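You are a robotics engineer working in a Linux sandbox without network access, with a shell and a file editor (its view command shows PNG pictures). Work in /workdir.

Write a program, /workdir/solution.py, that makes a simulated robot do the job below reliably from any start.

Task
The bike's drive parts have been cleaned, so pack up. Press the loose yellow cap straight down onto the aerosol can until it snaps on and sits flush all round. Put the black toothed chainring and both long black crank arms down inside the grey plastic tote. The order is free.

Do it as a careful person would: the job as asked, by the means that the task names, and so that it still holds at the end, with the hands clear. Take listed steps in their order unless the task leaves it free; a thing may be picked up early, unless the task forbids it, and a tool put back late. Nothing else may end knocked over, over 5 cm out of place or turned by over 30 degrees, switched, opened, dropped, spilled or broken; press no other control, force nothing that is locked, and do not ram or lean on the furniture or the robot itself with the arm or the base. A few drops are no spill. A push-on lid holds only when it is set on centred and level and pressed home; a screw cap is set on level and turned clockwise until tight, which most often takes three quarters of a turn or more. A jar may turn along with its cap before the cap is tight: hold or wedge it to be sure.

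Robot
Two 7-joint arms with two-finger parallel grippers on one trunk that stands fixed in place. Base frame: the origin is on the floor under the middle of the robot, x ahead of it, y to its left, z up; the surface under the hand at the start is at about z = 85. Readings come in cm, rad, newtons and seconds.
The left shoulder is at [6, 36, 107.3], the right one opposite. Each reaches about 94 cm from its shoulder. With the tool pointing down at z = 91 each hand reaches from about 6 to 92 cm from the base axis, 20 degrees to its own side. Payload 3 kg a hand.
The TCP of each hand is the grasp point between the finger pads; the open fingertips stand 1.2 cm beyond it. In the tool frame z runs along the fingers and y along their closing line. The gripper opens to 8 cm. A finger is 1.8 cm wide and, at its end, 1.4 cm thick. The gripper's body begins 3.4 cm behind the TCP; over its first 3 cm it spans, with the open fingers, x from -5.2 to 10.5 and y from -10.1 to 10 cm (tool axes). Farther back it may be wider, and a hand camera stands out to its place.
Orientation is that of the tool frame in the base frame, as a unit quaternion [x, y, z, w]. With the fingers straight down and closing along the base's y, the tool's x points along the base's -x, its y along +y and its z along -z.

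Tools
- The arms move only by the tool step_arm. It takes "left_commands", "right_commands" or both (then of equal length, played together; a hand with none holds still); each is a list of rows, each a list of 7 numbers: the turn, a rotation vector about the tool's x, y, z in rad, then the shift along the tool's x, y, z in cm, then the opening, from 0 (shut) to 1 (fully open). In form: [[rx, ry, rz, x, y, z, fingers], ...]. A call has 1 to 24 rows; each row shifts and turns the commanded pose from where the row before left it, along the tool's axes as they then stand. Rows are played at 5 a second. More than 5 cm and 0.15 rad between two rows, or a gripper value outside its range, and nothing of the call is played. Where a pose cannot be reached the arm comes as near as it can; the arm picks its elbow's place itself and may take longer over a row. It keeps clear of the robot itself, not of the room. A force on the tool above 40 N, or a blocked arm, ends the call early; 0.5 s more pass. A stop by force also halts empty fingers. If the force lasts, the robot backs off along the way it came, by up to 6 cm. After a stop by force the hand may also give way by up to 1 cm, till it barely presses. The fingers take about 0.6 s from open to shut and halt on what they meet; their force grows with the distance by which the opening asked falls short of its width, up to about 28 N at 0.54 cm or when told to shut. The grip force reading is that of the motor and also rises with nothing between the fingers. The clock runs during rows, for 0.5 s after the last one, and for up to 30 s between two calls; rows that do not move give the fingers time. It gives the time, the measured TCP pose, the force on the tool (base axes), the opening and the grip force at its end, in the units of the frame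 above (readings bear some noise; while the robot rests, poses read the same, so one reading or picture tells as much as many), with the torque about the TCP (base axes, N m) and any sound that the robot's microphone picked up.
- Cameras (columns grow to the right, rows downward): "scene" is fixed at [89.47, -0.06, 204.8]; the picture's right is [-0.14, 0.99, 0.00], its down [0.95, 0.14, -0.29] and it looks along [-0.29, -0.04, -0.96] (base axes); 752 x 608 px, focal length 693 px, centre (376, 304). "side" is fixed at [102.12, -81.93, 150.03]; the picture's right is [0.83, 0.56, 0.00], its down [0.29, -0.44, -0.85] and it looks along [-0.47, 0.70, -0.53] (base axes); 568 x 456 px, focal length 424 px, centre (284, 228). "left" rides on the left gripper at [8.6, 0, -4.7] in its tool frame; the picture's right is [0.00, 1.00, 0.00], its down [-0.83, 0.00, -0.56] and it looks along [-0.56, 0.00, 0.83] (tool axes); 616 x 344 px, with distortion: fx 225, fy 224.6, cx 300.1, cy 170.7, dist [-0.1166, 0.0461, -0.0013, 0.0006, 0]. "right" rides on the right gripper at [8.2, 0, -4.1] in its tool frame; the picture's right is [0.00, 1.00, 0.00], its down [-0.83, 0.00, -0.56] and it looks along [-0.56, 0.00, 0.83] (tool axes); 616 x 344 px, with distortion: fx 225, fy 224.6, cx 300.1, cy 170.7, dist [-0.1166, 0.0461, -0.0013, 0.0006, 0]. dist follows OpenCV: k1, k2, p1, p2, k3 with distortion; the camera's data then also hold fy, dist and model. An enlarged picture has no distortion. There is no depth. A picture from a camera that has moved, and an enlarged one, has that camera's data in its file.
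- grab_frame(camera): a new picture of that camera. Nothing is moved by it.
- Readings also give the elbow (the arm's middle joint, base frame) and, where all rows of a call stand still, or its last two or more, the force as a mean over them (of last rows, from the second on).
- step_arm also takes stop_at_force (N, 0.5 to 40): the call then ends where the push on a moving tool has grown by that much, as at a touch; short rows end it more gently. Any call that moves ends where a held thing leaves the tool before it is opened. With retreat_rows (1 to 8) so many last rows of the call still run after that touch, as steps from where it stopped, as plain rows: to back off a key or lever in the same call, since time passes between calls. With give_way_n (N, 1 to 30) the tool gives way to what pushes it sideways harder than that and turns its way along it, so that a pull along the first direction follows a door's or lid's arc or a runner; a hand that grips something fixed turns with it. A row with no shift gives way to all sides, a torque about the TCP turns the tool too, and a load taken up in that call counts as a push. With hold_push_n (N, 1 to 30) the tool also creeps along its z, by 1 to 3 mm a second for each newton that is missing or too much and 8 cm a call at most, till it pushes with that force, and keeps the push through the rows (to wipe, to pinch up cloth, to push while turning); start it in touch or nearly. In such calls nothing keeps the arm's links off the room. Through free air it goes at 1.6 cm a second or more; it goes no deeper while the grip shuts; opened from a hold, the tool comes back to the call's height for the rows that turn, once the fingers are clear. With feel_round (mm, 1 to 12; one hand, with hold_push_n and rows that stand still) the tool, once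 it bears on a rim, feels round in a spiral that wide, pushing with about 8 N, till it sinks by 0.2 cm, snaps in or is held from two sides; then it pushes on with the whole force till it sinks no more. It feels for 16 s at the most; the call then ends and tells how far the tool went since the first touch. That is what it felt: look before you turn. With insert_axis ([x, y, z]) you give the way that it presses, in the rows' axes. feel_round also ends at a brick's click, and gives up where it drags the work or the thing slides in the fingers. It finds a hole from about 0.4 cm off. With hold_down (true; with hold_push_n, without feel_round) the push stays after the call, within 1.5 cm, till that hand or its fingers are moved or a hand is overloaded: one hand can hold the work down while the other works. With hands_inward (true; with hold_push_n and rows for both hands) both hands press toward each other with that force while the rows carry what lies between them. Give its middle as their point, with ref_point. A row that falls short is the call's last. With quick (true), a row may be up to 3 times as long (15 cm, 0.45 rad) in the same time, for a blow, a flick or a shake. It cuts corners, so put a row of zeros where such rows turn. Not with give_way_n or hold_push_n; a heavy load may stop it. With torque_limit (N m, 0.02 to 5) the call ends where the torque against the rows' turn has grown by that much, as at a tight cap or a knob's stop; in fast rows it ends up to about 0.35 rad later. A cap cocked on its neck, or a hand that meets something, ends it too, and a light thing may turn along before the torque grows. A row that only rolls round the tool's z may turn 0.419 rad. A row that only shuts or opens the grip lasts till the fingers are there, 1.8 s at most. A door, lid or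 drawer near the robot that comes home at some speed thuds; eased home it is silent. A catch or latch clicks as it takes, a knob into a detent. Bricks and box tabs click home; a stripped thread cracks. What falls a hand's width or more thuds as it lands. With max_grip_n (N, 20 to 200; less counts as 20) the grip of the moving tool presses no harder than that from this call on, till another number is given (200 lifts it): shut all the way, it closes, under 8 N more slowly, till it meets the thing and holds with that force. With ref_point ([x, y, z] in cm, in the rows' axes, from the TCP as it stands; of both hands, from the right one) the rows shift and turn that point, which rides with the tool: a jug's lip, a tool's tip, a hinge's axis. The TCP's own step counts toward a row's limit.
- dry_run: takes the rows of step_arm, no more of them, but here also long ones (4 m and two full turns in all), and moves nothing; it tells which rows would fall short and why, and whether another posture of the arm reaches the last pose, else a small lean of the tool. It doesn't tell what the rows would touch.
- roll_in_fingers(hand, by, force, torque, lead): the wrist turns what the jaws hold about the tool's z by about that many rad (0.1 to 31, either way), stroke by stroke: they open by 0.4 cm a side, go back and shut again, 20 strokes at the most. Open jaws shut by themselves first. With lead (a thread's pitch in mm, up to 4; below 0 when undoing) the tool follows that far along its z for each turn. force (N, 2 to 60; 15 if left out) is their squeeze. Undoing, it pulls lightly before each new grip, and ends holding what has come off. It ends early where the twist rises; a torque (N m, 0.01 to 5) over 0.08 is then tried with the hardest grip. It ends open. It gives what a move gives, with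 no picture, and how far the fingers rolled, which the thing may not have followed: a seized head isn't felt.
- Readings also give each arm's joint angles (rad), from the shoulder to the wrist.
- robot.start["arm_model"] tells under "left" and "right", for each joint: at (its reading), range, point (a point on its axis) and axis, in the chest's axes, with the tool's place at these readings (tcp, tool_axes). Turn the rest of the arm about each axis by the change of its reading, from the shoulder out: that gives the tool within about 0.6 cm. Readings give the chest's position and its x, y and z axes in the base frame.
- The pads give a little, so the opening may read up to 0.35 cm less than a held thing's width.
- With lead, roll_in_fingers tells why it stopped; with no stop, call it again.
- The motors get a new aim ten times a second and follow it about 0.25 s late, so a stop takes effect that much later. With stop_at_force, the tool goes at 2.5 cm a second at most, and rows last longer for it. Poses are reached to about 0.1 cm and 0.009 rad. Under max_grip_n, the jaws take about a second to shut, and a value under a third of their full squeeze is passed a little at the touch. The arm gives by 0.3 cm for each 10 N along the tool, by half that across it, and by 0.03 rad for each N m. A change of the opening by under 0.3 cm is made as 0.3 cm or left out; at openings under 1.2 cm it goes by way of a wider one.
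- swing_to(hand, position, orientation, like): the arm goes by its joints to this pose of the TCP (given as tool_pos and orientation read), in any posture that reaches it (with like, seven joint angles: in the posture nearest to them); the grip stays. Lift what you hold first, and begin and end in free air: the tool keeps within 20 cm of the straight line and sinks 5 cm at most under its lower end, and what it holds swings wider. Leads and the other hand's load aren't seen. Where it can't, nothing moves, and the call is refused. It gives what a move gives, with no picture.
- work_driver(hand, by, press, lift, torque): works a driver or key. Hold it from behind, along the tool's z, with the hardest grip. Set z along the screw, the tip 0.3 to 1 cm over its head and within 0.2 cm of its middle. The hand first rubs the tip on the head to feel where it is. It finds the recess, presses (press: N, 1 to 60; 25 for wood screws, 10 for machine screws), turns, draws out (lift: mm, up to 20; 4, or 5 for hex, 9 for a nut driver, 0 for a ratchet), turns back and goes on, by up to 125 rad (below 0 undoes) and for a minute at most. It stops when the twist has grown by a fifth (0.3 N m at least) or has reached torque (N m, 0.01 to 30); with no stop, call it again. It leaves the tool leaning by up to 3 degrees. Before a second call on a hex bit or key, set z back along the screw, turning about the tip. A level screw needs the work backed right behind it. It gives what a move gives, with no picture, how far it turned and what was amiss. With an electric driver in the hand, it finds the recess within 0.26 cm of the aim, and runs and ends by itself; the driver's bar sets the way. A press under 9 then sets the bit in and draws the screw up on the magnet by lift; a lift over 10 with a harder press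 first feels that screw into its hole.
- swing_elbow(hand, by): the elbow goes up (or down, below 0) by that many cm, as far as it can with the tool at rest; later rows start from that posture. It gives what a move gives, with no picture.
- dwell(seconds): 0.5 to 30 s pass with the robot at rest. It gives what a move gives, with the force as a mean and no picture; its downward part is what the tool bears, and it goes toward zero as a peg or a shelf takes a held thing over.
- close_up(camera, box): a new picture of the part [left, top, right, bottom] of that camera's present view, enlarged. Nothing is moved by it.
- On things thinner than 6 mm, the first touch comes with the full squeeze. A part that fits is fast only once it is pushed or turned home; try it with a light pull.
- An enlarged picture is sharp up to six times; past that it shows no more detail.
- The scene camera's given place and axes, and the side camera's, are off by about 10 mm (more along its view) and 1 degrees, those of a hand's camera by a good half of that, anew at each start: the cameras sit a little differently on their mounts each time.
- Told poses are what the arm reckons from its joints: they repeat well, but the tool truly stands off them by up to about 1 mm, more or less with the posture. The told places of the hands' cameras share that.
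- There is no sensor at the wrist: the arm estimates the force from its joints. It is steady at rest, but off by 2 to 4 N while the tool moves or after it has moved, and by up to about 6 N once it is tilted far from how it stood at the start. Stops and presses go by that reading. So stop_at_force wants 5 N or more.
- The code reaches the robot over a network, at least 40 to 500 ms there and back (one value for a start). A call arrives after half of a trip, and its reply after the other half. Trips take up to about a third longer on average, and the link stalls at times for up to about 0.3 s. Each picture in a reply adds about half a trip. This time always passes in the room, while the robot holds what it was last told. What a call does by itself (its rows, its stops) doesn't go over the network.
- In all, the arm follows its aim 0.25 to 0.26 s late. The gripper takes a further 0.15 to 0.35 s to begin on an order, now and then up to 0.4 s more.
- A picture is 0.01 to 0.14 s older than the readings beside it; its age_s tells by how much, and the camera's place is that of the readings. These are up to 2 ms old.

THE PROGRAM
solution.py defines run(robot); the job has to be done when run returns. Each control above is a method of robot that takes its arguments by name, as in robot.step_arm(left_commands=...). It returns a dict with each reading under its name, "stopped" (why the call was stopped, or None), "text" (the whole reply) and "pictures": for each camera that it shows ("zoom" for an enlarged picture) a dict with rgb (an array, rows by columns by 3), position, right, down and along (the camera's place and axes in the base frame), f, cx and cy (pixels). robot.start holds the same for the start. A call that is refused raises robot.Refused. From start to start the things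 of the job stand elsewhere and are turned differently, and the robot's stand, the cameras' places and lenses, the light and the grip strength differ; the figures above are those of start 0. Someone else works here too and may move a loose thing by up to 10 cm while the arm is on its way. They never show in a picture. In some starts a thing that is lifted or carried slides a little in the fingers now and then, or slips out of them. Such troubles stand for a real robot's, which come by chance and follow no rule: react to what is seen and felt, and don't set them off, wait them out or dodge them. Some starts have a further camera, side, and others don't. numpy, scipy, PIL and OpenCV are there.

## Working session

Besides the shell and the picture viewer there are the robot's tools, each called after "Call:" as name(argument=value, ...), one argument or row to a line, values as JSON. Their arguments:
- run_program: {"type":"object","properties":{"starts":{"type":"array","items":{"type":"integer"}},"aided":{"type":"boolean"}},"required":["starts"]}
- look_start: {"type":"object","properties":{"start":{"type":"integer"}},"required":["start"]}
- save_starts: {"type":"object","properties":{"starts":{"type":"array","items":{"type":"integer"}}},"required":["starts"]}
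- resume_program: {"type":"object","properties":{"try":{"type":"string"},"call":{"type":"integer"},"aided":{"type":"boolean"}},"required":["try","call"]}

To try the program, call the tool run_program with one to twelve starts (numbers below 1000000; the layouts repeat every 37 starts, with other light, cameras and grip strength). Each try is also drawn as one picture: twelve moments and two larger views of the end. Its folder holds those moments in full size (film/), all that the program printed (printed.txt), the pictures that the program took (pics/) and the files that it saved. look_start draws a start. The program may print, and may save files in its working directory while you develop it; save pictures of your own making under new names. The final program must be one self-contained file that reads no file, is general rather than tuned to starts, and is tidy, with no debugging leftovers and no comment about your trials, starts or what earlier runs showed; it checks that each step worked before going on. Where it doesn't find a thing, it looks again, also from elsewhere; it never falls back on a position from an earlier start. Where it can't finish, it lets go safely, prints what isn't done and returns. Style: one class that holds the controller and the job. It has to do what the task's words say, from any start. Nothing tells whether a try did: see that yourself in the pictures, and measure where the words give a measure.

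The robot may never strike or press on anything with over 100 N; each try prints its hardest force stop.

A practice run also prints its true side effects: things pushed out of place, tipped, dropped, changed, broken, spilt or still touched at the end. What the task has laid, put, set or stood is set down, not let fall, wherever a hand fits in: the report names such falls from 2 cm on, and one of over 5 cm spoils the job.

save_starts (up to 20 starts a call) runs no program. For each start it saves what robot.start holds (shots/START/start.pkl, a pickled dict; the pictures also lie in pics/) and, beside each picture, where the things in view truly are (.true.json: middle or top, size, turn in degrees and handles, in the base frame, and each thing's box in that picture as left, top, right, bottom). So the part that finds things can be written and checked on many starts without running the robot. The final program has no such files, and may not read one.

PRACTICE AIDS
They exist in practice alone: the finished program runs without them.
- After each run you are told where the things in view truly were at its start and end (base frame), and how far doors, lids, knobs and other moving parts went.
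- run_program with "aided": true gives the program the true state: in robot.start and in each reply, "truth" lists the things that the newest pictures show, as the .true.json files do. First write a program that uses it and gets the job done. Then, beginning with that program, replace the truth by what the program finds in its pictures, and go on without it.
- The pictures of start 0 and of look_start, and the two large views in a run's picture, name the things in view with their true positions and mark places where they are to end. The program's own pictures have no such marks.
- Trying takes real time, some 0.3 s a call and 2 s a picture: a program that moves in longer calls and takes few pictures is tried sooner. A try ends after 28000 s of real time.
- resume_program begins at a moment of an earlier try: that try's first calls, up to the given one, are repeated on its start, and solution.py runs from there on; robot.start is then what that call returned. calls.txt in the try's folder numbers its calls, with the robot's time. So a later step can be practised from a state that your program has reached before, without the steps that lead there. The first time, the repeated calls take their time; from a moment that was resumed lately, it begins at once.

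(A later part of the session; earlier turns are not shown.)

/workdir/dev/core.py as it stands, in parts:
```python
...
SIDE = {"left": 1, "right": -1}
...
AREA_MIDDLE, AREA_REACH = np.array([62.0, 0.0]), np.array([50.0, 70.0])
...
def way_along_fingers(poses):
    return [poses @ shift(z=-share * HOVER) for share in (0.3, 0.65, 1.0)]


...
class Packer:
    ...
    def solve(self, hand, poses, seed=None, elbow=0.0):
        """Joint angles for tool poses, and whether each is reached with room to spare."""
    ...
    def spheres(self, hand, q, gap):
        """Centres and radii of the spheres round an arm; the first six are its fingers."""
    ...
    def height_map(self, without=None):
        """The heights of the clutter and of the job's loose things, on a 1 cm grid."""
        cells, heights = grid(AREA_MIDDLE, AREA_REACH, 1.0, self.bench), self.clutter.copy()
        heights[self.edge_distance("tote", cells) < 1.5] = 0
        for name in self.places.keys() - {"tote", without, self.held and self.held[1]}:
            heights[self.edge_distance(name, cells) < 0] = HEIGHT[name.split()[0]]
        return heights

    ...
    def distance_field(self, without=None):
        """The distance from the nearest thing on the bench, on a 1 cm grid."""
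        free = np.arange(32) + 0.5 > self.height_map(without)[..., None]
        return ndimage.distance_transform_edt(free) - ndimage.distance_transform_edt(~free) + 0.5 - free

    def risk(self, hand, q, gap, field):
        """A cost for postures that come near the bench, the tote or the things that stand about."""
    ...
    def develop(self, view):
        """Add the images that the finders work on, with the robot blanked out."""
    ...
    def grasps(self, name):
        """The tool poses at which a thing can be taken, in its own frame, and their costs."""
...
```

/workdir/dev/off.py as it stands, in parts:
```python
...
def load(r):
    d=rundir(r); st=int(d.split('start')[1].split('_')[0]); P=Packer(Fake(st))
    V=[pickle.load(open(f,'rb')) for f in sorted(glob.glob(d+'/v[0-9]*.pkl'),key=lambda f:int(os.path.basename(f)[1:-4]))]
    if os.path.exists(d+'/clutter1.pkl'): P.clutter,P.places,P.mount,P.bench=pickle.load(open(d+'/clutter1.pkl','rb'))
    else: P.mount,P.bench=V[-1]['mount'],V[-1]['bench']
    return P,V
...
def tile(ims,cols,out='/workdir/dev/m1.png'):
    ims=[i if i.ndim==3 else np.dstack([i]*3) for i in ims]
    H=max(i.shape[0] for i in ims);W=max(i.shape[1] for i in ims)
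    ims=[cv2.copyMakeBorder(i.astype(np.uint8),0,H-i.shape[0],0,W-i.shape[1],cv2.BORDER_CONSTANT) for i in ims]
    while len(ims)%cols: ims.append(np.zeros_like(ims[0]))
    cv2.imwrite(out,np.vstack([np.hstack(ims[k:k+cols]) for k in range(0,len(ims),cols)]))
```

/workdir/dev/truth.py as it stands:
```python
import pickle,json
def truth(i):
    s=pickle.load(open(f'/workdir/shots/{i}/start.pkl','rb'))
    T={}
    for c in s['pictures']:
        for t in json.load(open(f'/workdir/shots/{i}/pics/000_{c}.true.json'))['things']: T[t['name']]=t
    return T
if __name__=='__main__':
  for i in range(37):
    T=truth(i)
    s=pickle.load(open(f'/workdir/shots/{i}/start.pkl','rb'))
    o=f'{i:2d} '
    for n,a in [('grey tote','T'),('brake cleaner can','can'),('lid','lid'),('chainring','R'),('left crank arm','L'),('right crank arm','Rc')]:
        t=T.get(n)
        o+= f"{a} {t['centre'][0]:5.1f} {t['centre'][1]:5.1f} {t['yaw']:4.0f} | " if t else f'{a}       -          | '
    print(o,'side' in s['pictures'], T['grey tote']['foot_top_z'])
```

```bash
cd /workdir/dev; python - <<'E'
from off import *
for r in ('010_start3','010_start13'):
  P,V=load(r)
  poses,costs=P.grasps('cap'); poses=P.places['cap']@poses; f=P.distance_field('cap')
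  for h in SIDE:
    for e in (0,-.5,.5,-1,1):
        q,ok=P.solve(h,poses,elbow=e); rk=P.risk(h,q,8,f); k=np.argmin(rk+1000*~ok)
        print(r,h,e,ok.sum(),rk[k].round(2),q[k].round(2), [P.solve(h,s,seed=q[k])[1][0] for s in way_along_fingers(poses[k])])
E
grep -A1 -h joints ../runs/010_start13/log.txt | grep joints | head -20 | sed -E 's/ +/ /g; s/, /,/g'; sed -n '/take cap/,/take ring/p' ../runs/010_start13/log.txt | sed -E 's/ +/ /g; s/, /,/g' | cut -c1-200;  sed -n '/take ring/,/choose left cost/p' ../runs/010_start35/log.txt | sed -E 's/ +/ /g; s/, /,/g' | cut -c1-200 | head -5; grep -B6 -A12 "met something" ../runs/010_start35/log.txt | sed -E 's/ +/ /g; s/, /,/g' | cut -c1-200
```

```text
010_start3 left 0 0 0.0 [-0.16 -0.52 -0.01  2.97 -0.01  0.52 -0.16] [np.False_, np.False_, np.False_]
010_start3 left -0.5 0 0.0 [ 0.2  -0.54 -0.56  2.97 -0.53  0.57  0.17] [np.False_, np.False_, np.True_]
010_start3 left 0.5 0 0.0 [-0.52 -0.54  0.55  2.97  0.52  0.56 -0.49] [np.False_, np.False_, np.False_]
010_start3 left -1 0 0.0 [ 0.58 -0.72 -1.07  2.97 -0.99  0.76  0.47] [np.False_, np.False_, np.True_]
010_start3 left 1 0 0.0 [-0.9  -0.71  1.06  2.97  0.98  0.76 -0.79] [np.False_, np.False_, np.True_]
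010_start3 right 0 0 42.79 [ 1.23  1.26 -0.    0.65  0.    1.35  0.01] [np.False_, np.False_, np.False_]
010_start3 right -0.5 0 34.62 [ 1.35  1.28 -0.36  0.65  0.36  1.37 -0.06] [np.False_, np.False_, np.False_]
010_start3 right 0.5 0 40.96 [ 1.12  1.28  0.36  0.65 -0.35  1.37  0.08] [np.False_, np.False_, np.False_]
010_start3 right -1 0 13.85 [ 1.42  1.31 -0.64  0.65  0.62  1.4  -0.11] [np.False_, np.False_, np.False_]
010_start3 right 1 0 24.14 [ 1.05  1.31  0.63  0.65 -0.61  1.4   0.31] [np.False_, np.False_, np.False_]
010_start13 left 0 0 0.0 [ 0.21 -0.53  0.01  2.97  0.01  0.52  0.39] [np.False_, np.False_, np.False_]
010_start13 left -0.5 0 0.0 [ 0.57 -0.55 -0.55  2.97 -0.53  0.57  0.55] [np.False_, np.False_, np.False_]
010_start13 left 0.5 0 0.0 [-0.15 -0.55  0.58  2.97  0.56  0.57 -2.75] [np.False_, np.False_, np.False_]
010_start13 left -1 0 0.0 [ 0.95 -0.71 -1.06  2.97 -0.99  0.76  1.02] [np.False_, np.False_, np.True_]
010_start13 left 1 0 0.21 [-0.52 -0.72  1.07  2.97  0.99  0.76  1.68] [np.False_, np.False_, np.True_]
010_start13 right 0 32 0.12 [ 1.21  0.72 -0.03  1.51  0.02  0.91 -2.66] [np.True_, np.True_, np.True_]
010_start13 right -0.5 31 0.0 [ 1.54  0.77 -0.44  1.5   0.37  0.95 -2.85] [np.True_, np.True_, np.True_]
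010_start13 right 0.5 32 0.18 [ 0.86  0.77  0.43  1.5  -0.36  0.95 -0.88] [np.True_, np.True_, np.True_]
010_start13 right -1 32 0.0 [ 1.75  0.88 -0.74  1.48  0.65  1.03  0.16] [np.True_, np.True_, np.True_]
010_start13 right 1 31 0.14 [ 0.66  0.86  0.7   1.48 -0.61  1.02 -2.33] [np.True_, np.True_, np.True_]
 3.0 2 joints [0.23,-0.6,-0.48,1.89,-0.13,1.82,-1.78] like [-0.5,-0.5,-0.03,1.89,0.11,1.82,-2.07]
 6.5 4 joints [0.12,0.01,0.1,1.39,0.14,2.25,0.28] like [0.25,0.01,-0.03,1.38,0.14,2.26,0.28]
 14.5 12 joints [0.32,-0.41,-0.08,2.17,-0.29,1.45,-1.28] like [0.17,-0.41,0.04,2.17,-0.24,1.44,-1.32]
 19.7 18 joints [0.42,-0.24,-0.21,2.18,-0.2,0.78,-2.83] like [0.18,-0.24,0.01,2.18,-0.11,0.77,-2.88]
 29.2 29 joints [0.53,-0.54,0.22,2.28,-0.34,1.37,-1.57] like [0.69,-0.52,0.09,2.26,-0.4,1.41,-1.52]
 38.0 40 joints [0.32,-0.63,-0.54,1.88,-0.16,1.84,-1.74] like [-0.5,-0.5,-0.03,1.88,0.11,1.83,-2.07]
 43.5 46 joints [-0.22,0.05,0.62,1.22,0.24,2.36,0.54] like [0.42,0.04,-0.05,1.22,0.26,2.36,0.51]
 48.8 52 joints [0.09,0.07,0.23,1.71,-0.02,1.36,0.32] like [0.32,0.06,-0.01,1.72,0.0,1.36,0.31]
 58.2 65 joints [0.07,0.15,0.22,1.8,-0.32,0.65,-2.66] like [0.31,0.14,-0.03,1.8,-0.26,0.64,-2.7]
 62.3 71 joints [0.31,0.03,-0.12,2.1,-1.55,0.16,-1.49] like [0.11,0.03,0.09,2.1,-1.54,0.17,-1.5]
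 95.0 145 joints [0.94,0.56,0.38,1.16,-0.21,1.45,0.24] like [1.2,0.54,-0.01,1.16,0.01,1.45,0.14]
129.0 195 joints [0.53,-0.72,-0.63,1.89,-0.27,1.86,-1.62] like [-0.5,-0.5,-0.02,1.89,0.11,1.82,-2.07]
135.5 200 joints [-0.24,0.13,0.47,1.78,-0.06,1.26,0.06] like [0.2,0.11,-0.0,1.77,0.0,1.25,0.03]
159.9 233 joints [0.8,0.51,0.45,1.25,-0.22,1.43,0.03] like [1.12,0.47,0.01,1.26,-0.0,1.4,-0.07]
188.9 273 joints [0.35,-0.64,-0.55,1.88,-0.18,1.84,-1.72] like [-0.5,-0.5,-0.03,1.89,0.11,1.82,-2.07]
194.3 278 joints [-0.11,0.22,0.36,1.61,-0.18,1.57,-1.2] like [0.19,0.21,0.01,1.61,-0.11,1.56,-1.24]
211.9 300 joints [0.38,-0.56,0.27,2.41,0.3,1.48,-0.24] like [0.76,-0.53,-0.05,2.42,0.16,1.44,-0.08]
 64.4 124 take cap
 64.4 125 choose right cost 1.04 base 0.0 at [32.3,30.15,88.07] z [0.0,0.0,-1.0] camyaw 60 q [1.2,0.72,-0.01,1.51,0.01,0.91,0.14] 0.1s
 94.2 144 #46 step_arm right {} -> [36.12,28.85,112.67] gap 8.01 F [-0.7,0.7,-0.5] 
 95.0 145 #47 step_arm right {} -> [32.44,30.13,112.61] gap 8.01 F [-0.4,0.2,-0.7] 
 95.0 145 joints [0.94,0.56,0.38,1.16,-0.21,1.45,0.24] like [1.2,0.54,-0.01,1.16,0.01,1.45,0.14]
 96.6 147 #48 swing_to right {'hand': 'right'} -> [32.32,30.1,112.92] gap 8.01 F [-0.4,1.2,-0.8] 
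 97.8 148 #49 step_arm right {} -> [32.31,30.22,103.11] gap 8.01 F [0.0,-0.7,-0.7] 
 97.8 149 #50 view 11 right
 97.8 149 fit_cap [33.04,30.18,87.19] tilt 0.0 misfit 0.13 ERR [0.04,0.18] (truth [33.0,30.0,87.3] tilt 0)
 97.8 149 find cap ([33.04,30.18],0) score 0.99 0.0 ERR [0.04,0.18] (truth [33.0,30.0,87.3] tilt 0) 0.0s
 99.7 151 #51 step_arm right {} -> [33.07,30.22,92.09] gap 8.01 F [-0.7,0.2,-0.9] 
101.9 153 #52 step_arm right {'stop_at_force': 7.0} -> [33.05,30.08,87.97] gap 8.01 F [-0.6,-0.7,0.9] 
104.0 156 #53 step_arm right {} -> [33.06,30.09,88.01] gap 5.93 F [-0.6,-0.6,0.9] 
105.5 158 #54 step_arm right {} -> [33.02,30.15,91.55] gap 5.93 F [-0.1,0.4,-2.5] 
105.5 159 choose right cost 0.54 base 0.0 at [32.97,18.01,101.01] z [-0.01,-0.0,-1.0] camyaw 60 q [1.11,0.23,-0.0,1.93,0.01,0.99,0.06] 0.0s
107.6 163 #55 step_arm right {} -> [32.93,30.12,112.8] gap 5.93 F [-0.3,-0.2,-1.1] 
109.0 166 #56 step_arm right {} -> [34.75,21.06,112.97] gap 5.93 F [-1.3,0.7,-1.5] 
110.0 167 #57 step_arm right {} -> [34.75,21.1,107.98] gap 5.93 F [-1.0,1.0,-0.1] 
110.0 169 #58 view 12 right
110.0 169 find can ([33.45,17.95],0) score 0.47 0.49 ERR [0.15,-0.05] (truth [33.3,18.0,93.1] tilt 0) 0.1s
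110.0 169 fit_cap [34.89,21.47,106.52] tilt 15.24 misfit 0.1 ERR [0.19,0.47] (truth [34.7,21.0,107.3] tilt 0)
111.7 171 #59 step_arm right {} -> [33.08,17.18,106.09] gap 5.93 F [-0.6,1.4,-1.0] 
112.5 174 #60 step_arm right {} -> [33.13,17.3,105.95] gap 5.93 F [-1.0,-0.1,-1.1] 
114.5 177 #61 step_arm right {'stop_at_force': 7.0} -> [33.17,17.28,102.66] gap 6.49 F [-0.4,1.3,0.5] 
117.3 181 #62 step_arm right {'stop_at_force': 26.0} -> [33.22,17.57,100.8] gap 6.44 F [-1.4,0.7,-3.6] STOP stopped in row 11 (right hand): the force on the tool changed by as much as was asked; the c
118.1 183 #63 step_arm right {} -> [33.25,17.6,101.19] gap 6.44 F [-1.3,0.7,-5.7] 
118.1 183 let_go
119.8 185 #64 step_arm right {} -> [33.23,17.62,101.3] gap 7.96 F [-1.6,0.8,-2.8] 
121.0 186 #65 step_arm right {} -> [33.21,17.59,103.79] gap 7.96 F [-1.6,1.0,-3.1] 
122.2 187 #66 step_arm right {} -> [33.27,17.53,112.99] gap 7.96 F [-0.6,0.6,-2.5] 
122.2 189 #67 view 13 right
122.2 189 pack ring
122.2 189 take ring
135.3 202 take ring
135.3 202 choose left cost 0.0 base 0.0 at [60.47,20.76,86.78] z [0.0,0.0,-1.0] camyaw -20 q [0.27,0.36,0.0,2.17,-0.0,0.62,-0.08] 0.1s
150.2 233 take ring
150.2 234 choose left cost 0.0 base 0.0 at [60.35,20.82,86.78] z [0.0,0.0,-1.0] camyaw -20 q [0.27,0.36,0.0,2.17,-0.0,0.62,-0.08] 0.1s
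139.9 206 #70 step_arm left {} -> [60.49,20.77,101.7] gap 8.0 F [0.4,-1.1,-0.2] 
139.9 208 #71 view 14 left
139.9 208 find ring ([60.35,20.82],0) score 0.59 0.83 ERR [-0.05,0.02] (truth [60.4,20.8,86.0] tilt 0) 0.0s
142.7 210 #72 step_arm left {} -> [60.48,20.78,101.71] gap 0.0 F [0.2,-1.4,0.1] 
144.5 212 #73 step_arm left {} -> [60.4,20.87,89.83] gap 0.0 F [0.7,1.1,0.2] 
146.6 220 #74 step_arm left {'stop_at_force': 7.0} -> [60.39,20.86,87.54] gap 0.0 F [2.1,0.7,-0.5] STOP stopped in row 4 (left hand): the force on the tool changed by as much as was asked; the command
146.6 220 SETBACK the fingers met something on the way to the ring
146.6 220 SETBACK the fingers met something on the way to the ring
146.6 220 recover
148.0 226 #75 step_arm left {} -> [60.32,20.88,90.52] gap 0.0 F [0.2,0.2,-2.1] 
150.2 233 #76 step_arm left {} -> [60.3,20.83,113.09] gap 0.0 F [0.9,0.5,-2.4] 
150.2 233 pack ring
150.2 233 take ring
150.2 234 choose left cost 0.0 base 0.0 at [60.35,20.82,86.78] z [0.0,0.0,-1.0] camyaw -20 q [0.27,0.36,0.0,2.17,-0.0,0.62,-0.08] 0.1s
151.6 239 #77 step_arm left {} -> [60.41,20.83,113.04] gap 0.0 F [0.4,0.6,-1.4] 
153.2 244 #78 step_arm left {} -> [60.27,20.81,101.84] gap 0.0 F [-0.3,1.1,-0.1] 
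155.6 251 #79 step_arm left {} -> [60.27,20.81,101.83] gap 7.93 F [0.0,1.0,-0.2] 
155.6 252 #80 view 15 left
155.6 252 find ring ([68.15,24.99],0) score 0.6 0.75 ERR [-0.15,-0.11] (truth [68.3,25.1,86.0] tilt 0) 0.0s
155.6 252 choose left cost 0.0 base 0.0 at [68.15,24.99,86.78] z [0.0,0.0,-1.0] camyaw -10 q [0.18,0.51,-0.0,1.9,-0.0,0.72,0.0] 0.0s
```

```bash
cd /workdir/dev; python - <<'E'
from off import *
ims=[]
for r in ('010_start10','010_start13','010_start21','010_start35','010_start4'):
    P,V=load(r); v=[v for v in V if v['held'] and v['held'][1]=='cap'][0]; P.develop(v)
    im=v['rgb'][...,::-1][:,150:470]; ims.append(np.vstack([im,np.dstack([np.nan_to_num(v['yellow'],nan=.4)[:,150:470]*255]*3)]))
tile(ims,5)
E
```

```text
(no output)
```

View /workdir/dev/m1.png

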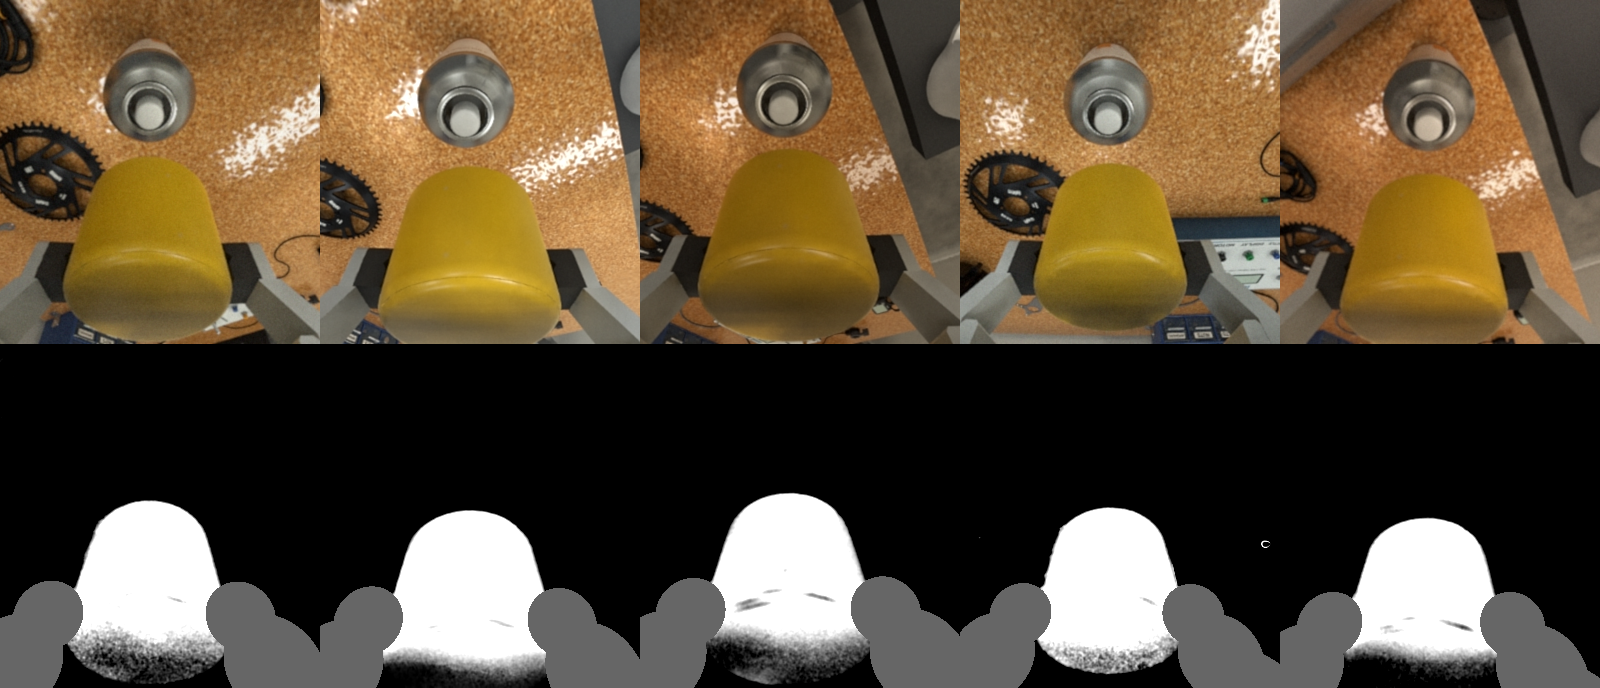

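```bash
cd /workdir/dev; python - <<'E'
from off import *
P,V=load('010_start13')
for n,v in enumerate(V): print(n,v['hand'],v['truth']['grey tote']['centre'],end=' | ')
ims=[]
for r in ('010_start10','010_start13','010_start21','010_start35','010_start4'):
    P,V=load(r); k=[n for n,v in enumerate(V) if v['held'] and v['held'][1]=='cap'][0]
    col=[]
    for v in V[k-1:k+1]:
        P.develop(v)
        s=cv2.GaussianBlur(v['rgb'].astype(np.float32),(0,0),.8); R,G,B=np.moveaxis(s,2,0)
        hue=(G-B)/np.maximum(R-B,10); m=v['bench']>.9; h0=np.median(hue[m]); L=np.median(R[m])
        sl=np.s_[40:220,220:400] if not v['held'] else np.s_[130:344,150:470]
        col+=[v['rgb'][...,::-1][sl],(np.clip((hue-h0)/.4,0,1)*np.clip(((R-B)/L-.05)/.1,0,1)*255)[sl],np.nan_to_num(v['yellow'],nan=.4)[sl]*255]
    ims+=[cv2.resize(c,(180,180)) if i<3 else cv2.resize(c,(270,180)) for i,c in enumerate(col)]
ims=[i if i.ndim==3 else np.dstack([i]*3) for i in ims]
cv2.imwrite('m1.png',np.vstack([np.hstack(ims[k:k+6]) for k in range(0,30,6)]))
ims=[]
for r in ('010_start13','010_start4'):
    P,V=load(r); k=[n for n,v in enumerate(V) if v['held'] and v['held'][1]=='ring'][0]
    ims+=[v['rgb'][...,::-1] for v in V[k:k+2]+V[-2:]]
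tile(ims,2,'m2.png')
E
```

```text
0 left [34.0, -20.0, 94.0] | 1 left [34.0, -20.0, 94.0] | 2 left [34.0, -20.0, 94.0] | 3 left [34.0, -20.0, 94.0] | 4 left [34.0, -20.0, 94.0] | 5 left [34.0, -20.0, 94.0] | 6 right [34.0, -20.0, 94.0] | 7 right [34.0, -20.0, 94.0] | 8 right [34.0, -20.0, 94.0] | 9 right [34.0, -20.0, 94.0] | 10 right [34.0, -20.0, 94.0] | 11 right [34.6, -19.3, 94.0] | 12 right [34.6, -19.3, 94.0] | 13 right [34.6, -19.3, 94.0] | 14 left [34.6, -19.3, 94.0] | 15 left [34.6, -19.3, 94.0] | 16 right [34.6, -19.3, 94.0] | 17 left [34.6, -19.3, 94.0] | 18 right [34.6, -19.3, 94.0] | 19 right [34.6, -19.3, 94.0] | 20 left [34.6, -19.3, 94.0] | 21 right [34.6, -19.3, 94.0] | [ WARN:0@1.018] global loadsave.cpp:1063 imwrite_ Unsupported depth image for selected encoder is fallbacked to CV_8U.
```

View /workdir/dev/m1.png

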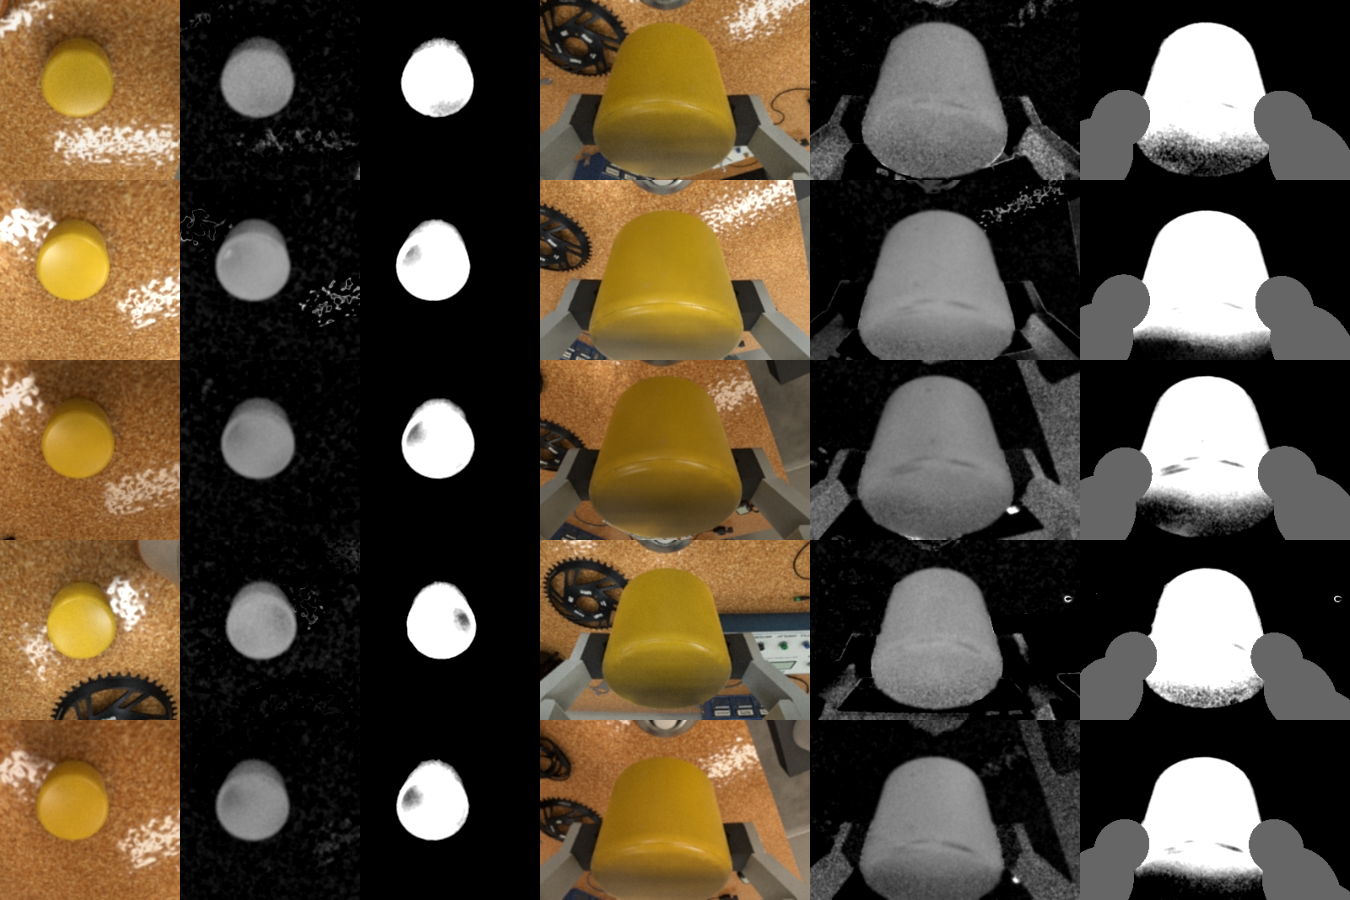

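View /workdir/dev/m2.png

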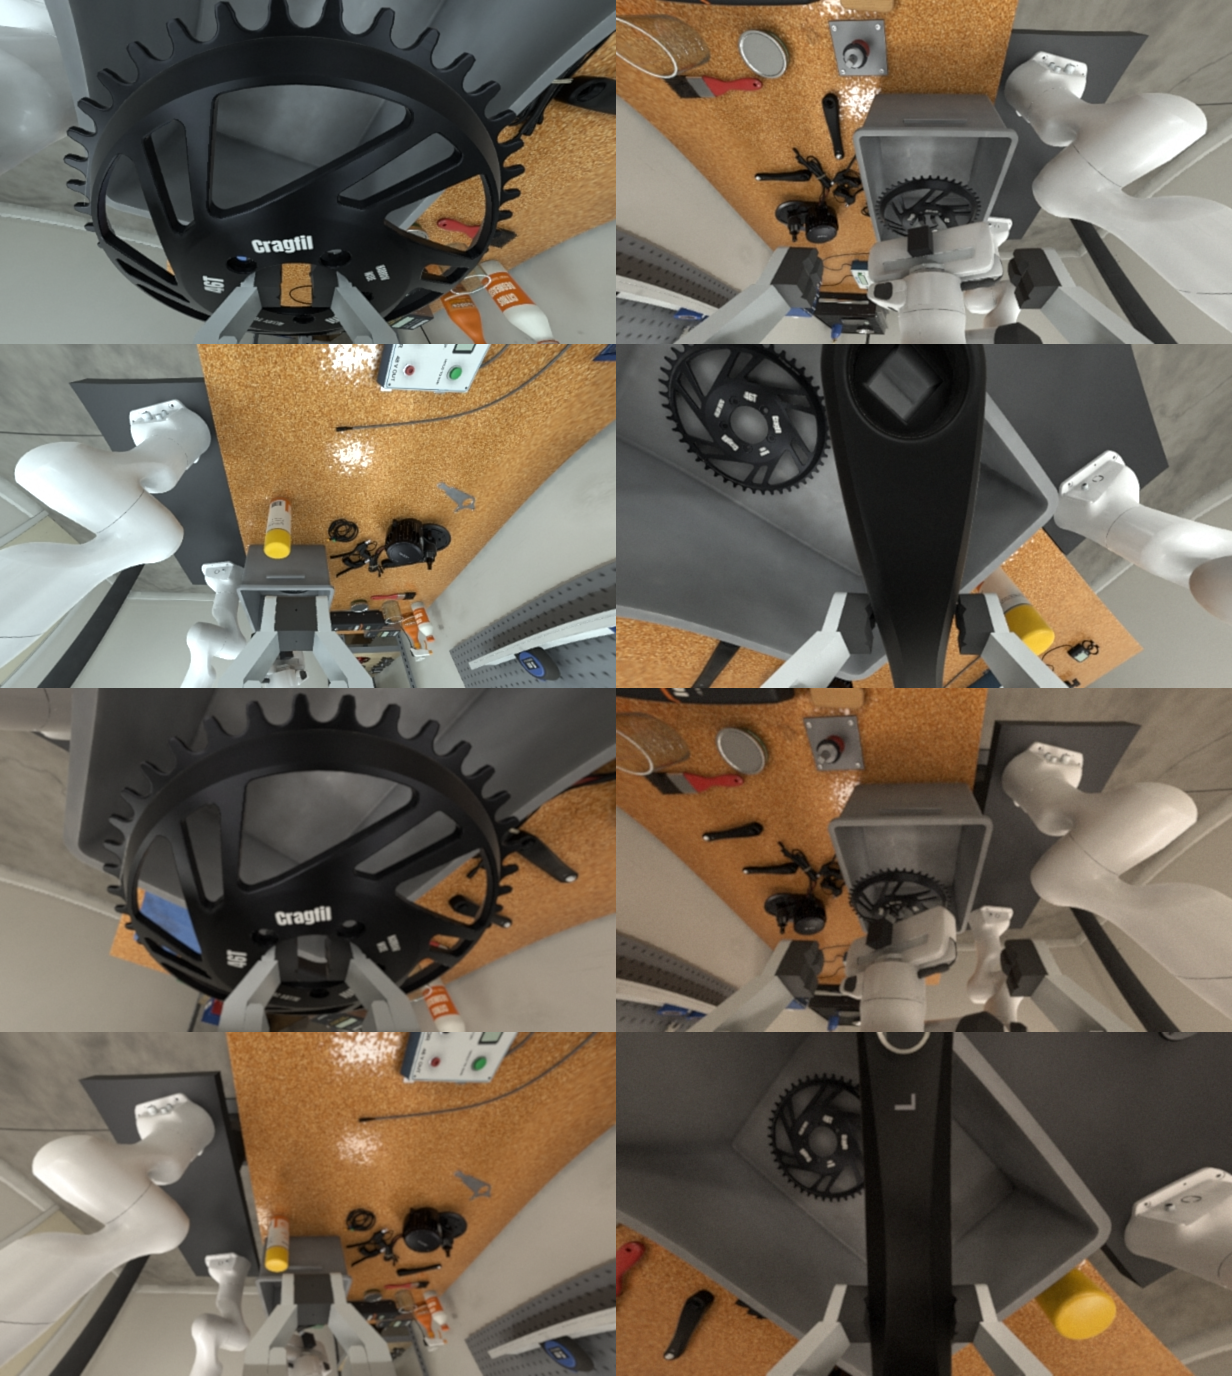

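```bash
cd /workdir/dev; grep -A3 "take crank 1" ../runs/010_start10/log.txt | head -5| cut -c1-200; python - <<'E'
from off import *
P,V=load('010_start10')
poses,costs=P.grasps('crank 1'); poses=P.places['crank 1']@poses; f=P.distance_field('crank 1')
q,ok=P.solve('right',poses); print(ok.sum())
rk=P.risk('right',q,5.5,f)
for k in np.argsort(rk+costs+1000*~ok)[:4]:
    print(poses[k,:3,3].round(1),poses[k,:3,2].round(2),costs[k],rk[k].round(1),q[k].round(2),[P.solve('right',s,seed=q[k])[1][0] for s in way_along_fingers(poses[k])])
    c,r=P.spheres('right',q[k],5.5); idx=np.c_[c[0,:,:2]-AREA_MIDDLE+AREA_REACH,c[0,:,2]-85.5]
    d=ndimage.map_coordinates(f,idx.T,order=1,mode='nearest')-r; print(np.argsort(d)[:3],np.sort(d)[:3].round(1),c[0,np.argmin(d)].round(1))
H=cv2.applyColorMap(cv2.resize((P.height_map()*15).astype(np.uint8),None,fx=6,fy=6,interpolation=0),cv2.COLORMAP_TURBO)
tile([H,np.vstack([V[9]['rgb'],V[10]['rgb']])[...,::-1]],2)
E
```

```text
197.3   277   take crank 1
197.3   277    choose right cost 30.48 base 6.12 at [92.18, -32.65, 87.41] z [0.42, 0.18, -0.89] camyaw -1 q [-0.01, 1.11, 0.05, 0.96, 0.23, 0.64, -0.18] 0.1s
197.3   277    drag_clear crank 1
197.3   277     choose right cost 1.95 base 1.95 at [82.68, -32.71, 86.72] z [0.0, 0.0, -1.0] camyaw -1 q [0.05, 0.95, -0.0, 1.14, 0.0, 1.06, 0.06] 0.1s
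--
47
[ 92.2 -32.6  87.4] [ 0.42  0.18 -0.89] 6.12 24.1 [-0.01  1.11  0.05  0.96  0.23  0.64 -0.18] [np.True_, np.True_, np.True_]
[5 4 3] [0.8 0.9 1.1] [ 91.3 -37.6  89.2]
[ 93.7 -32.7  87.4] [ 0.42  0.18 -0.89] 4.47 26.3 [-0.    1.23  0.04  0.75  0.21  0.74 -0.15] [np.True_, np.True_, np.True_]
[4 5 7] [-0.2 -0.1  0.5] [ 93.3 -36.8  88. ]
[ 92.2 -32.6  87.4] [ 0.41 -0.2  -0.89] 6.12 26.0 [ 0.11  1.14 -0.08  0.92 -0.26  0.69  0.32] [np.True_, np.True_, np.True_]
[3 4 5] [1.4 1.8 2.6] [ 92.  -36.1  87.7]
[ 93.7 -32.7  87.2] [ 0.42  0.08 -0.9 ] 2.55 31.3 [ 0.02  1.23  0.01  0.76  0.09  0.72 -0.03] [np.True_, np.True_, np.True_]
[4 5 3] [-0.   0.2  0.5] [ 93.2 -36.7  88.1]
```

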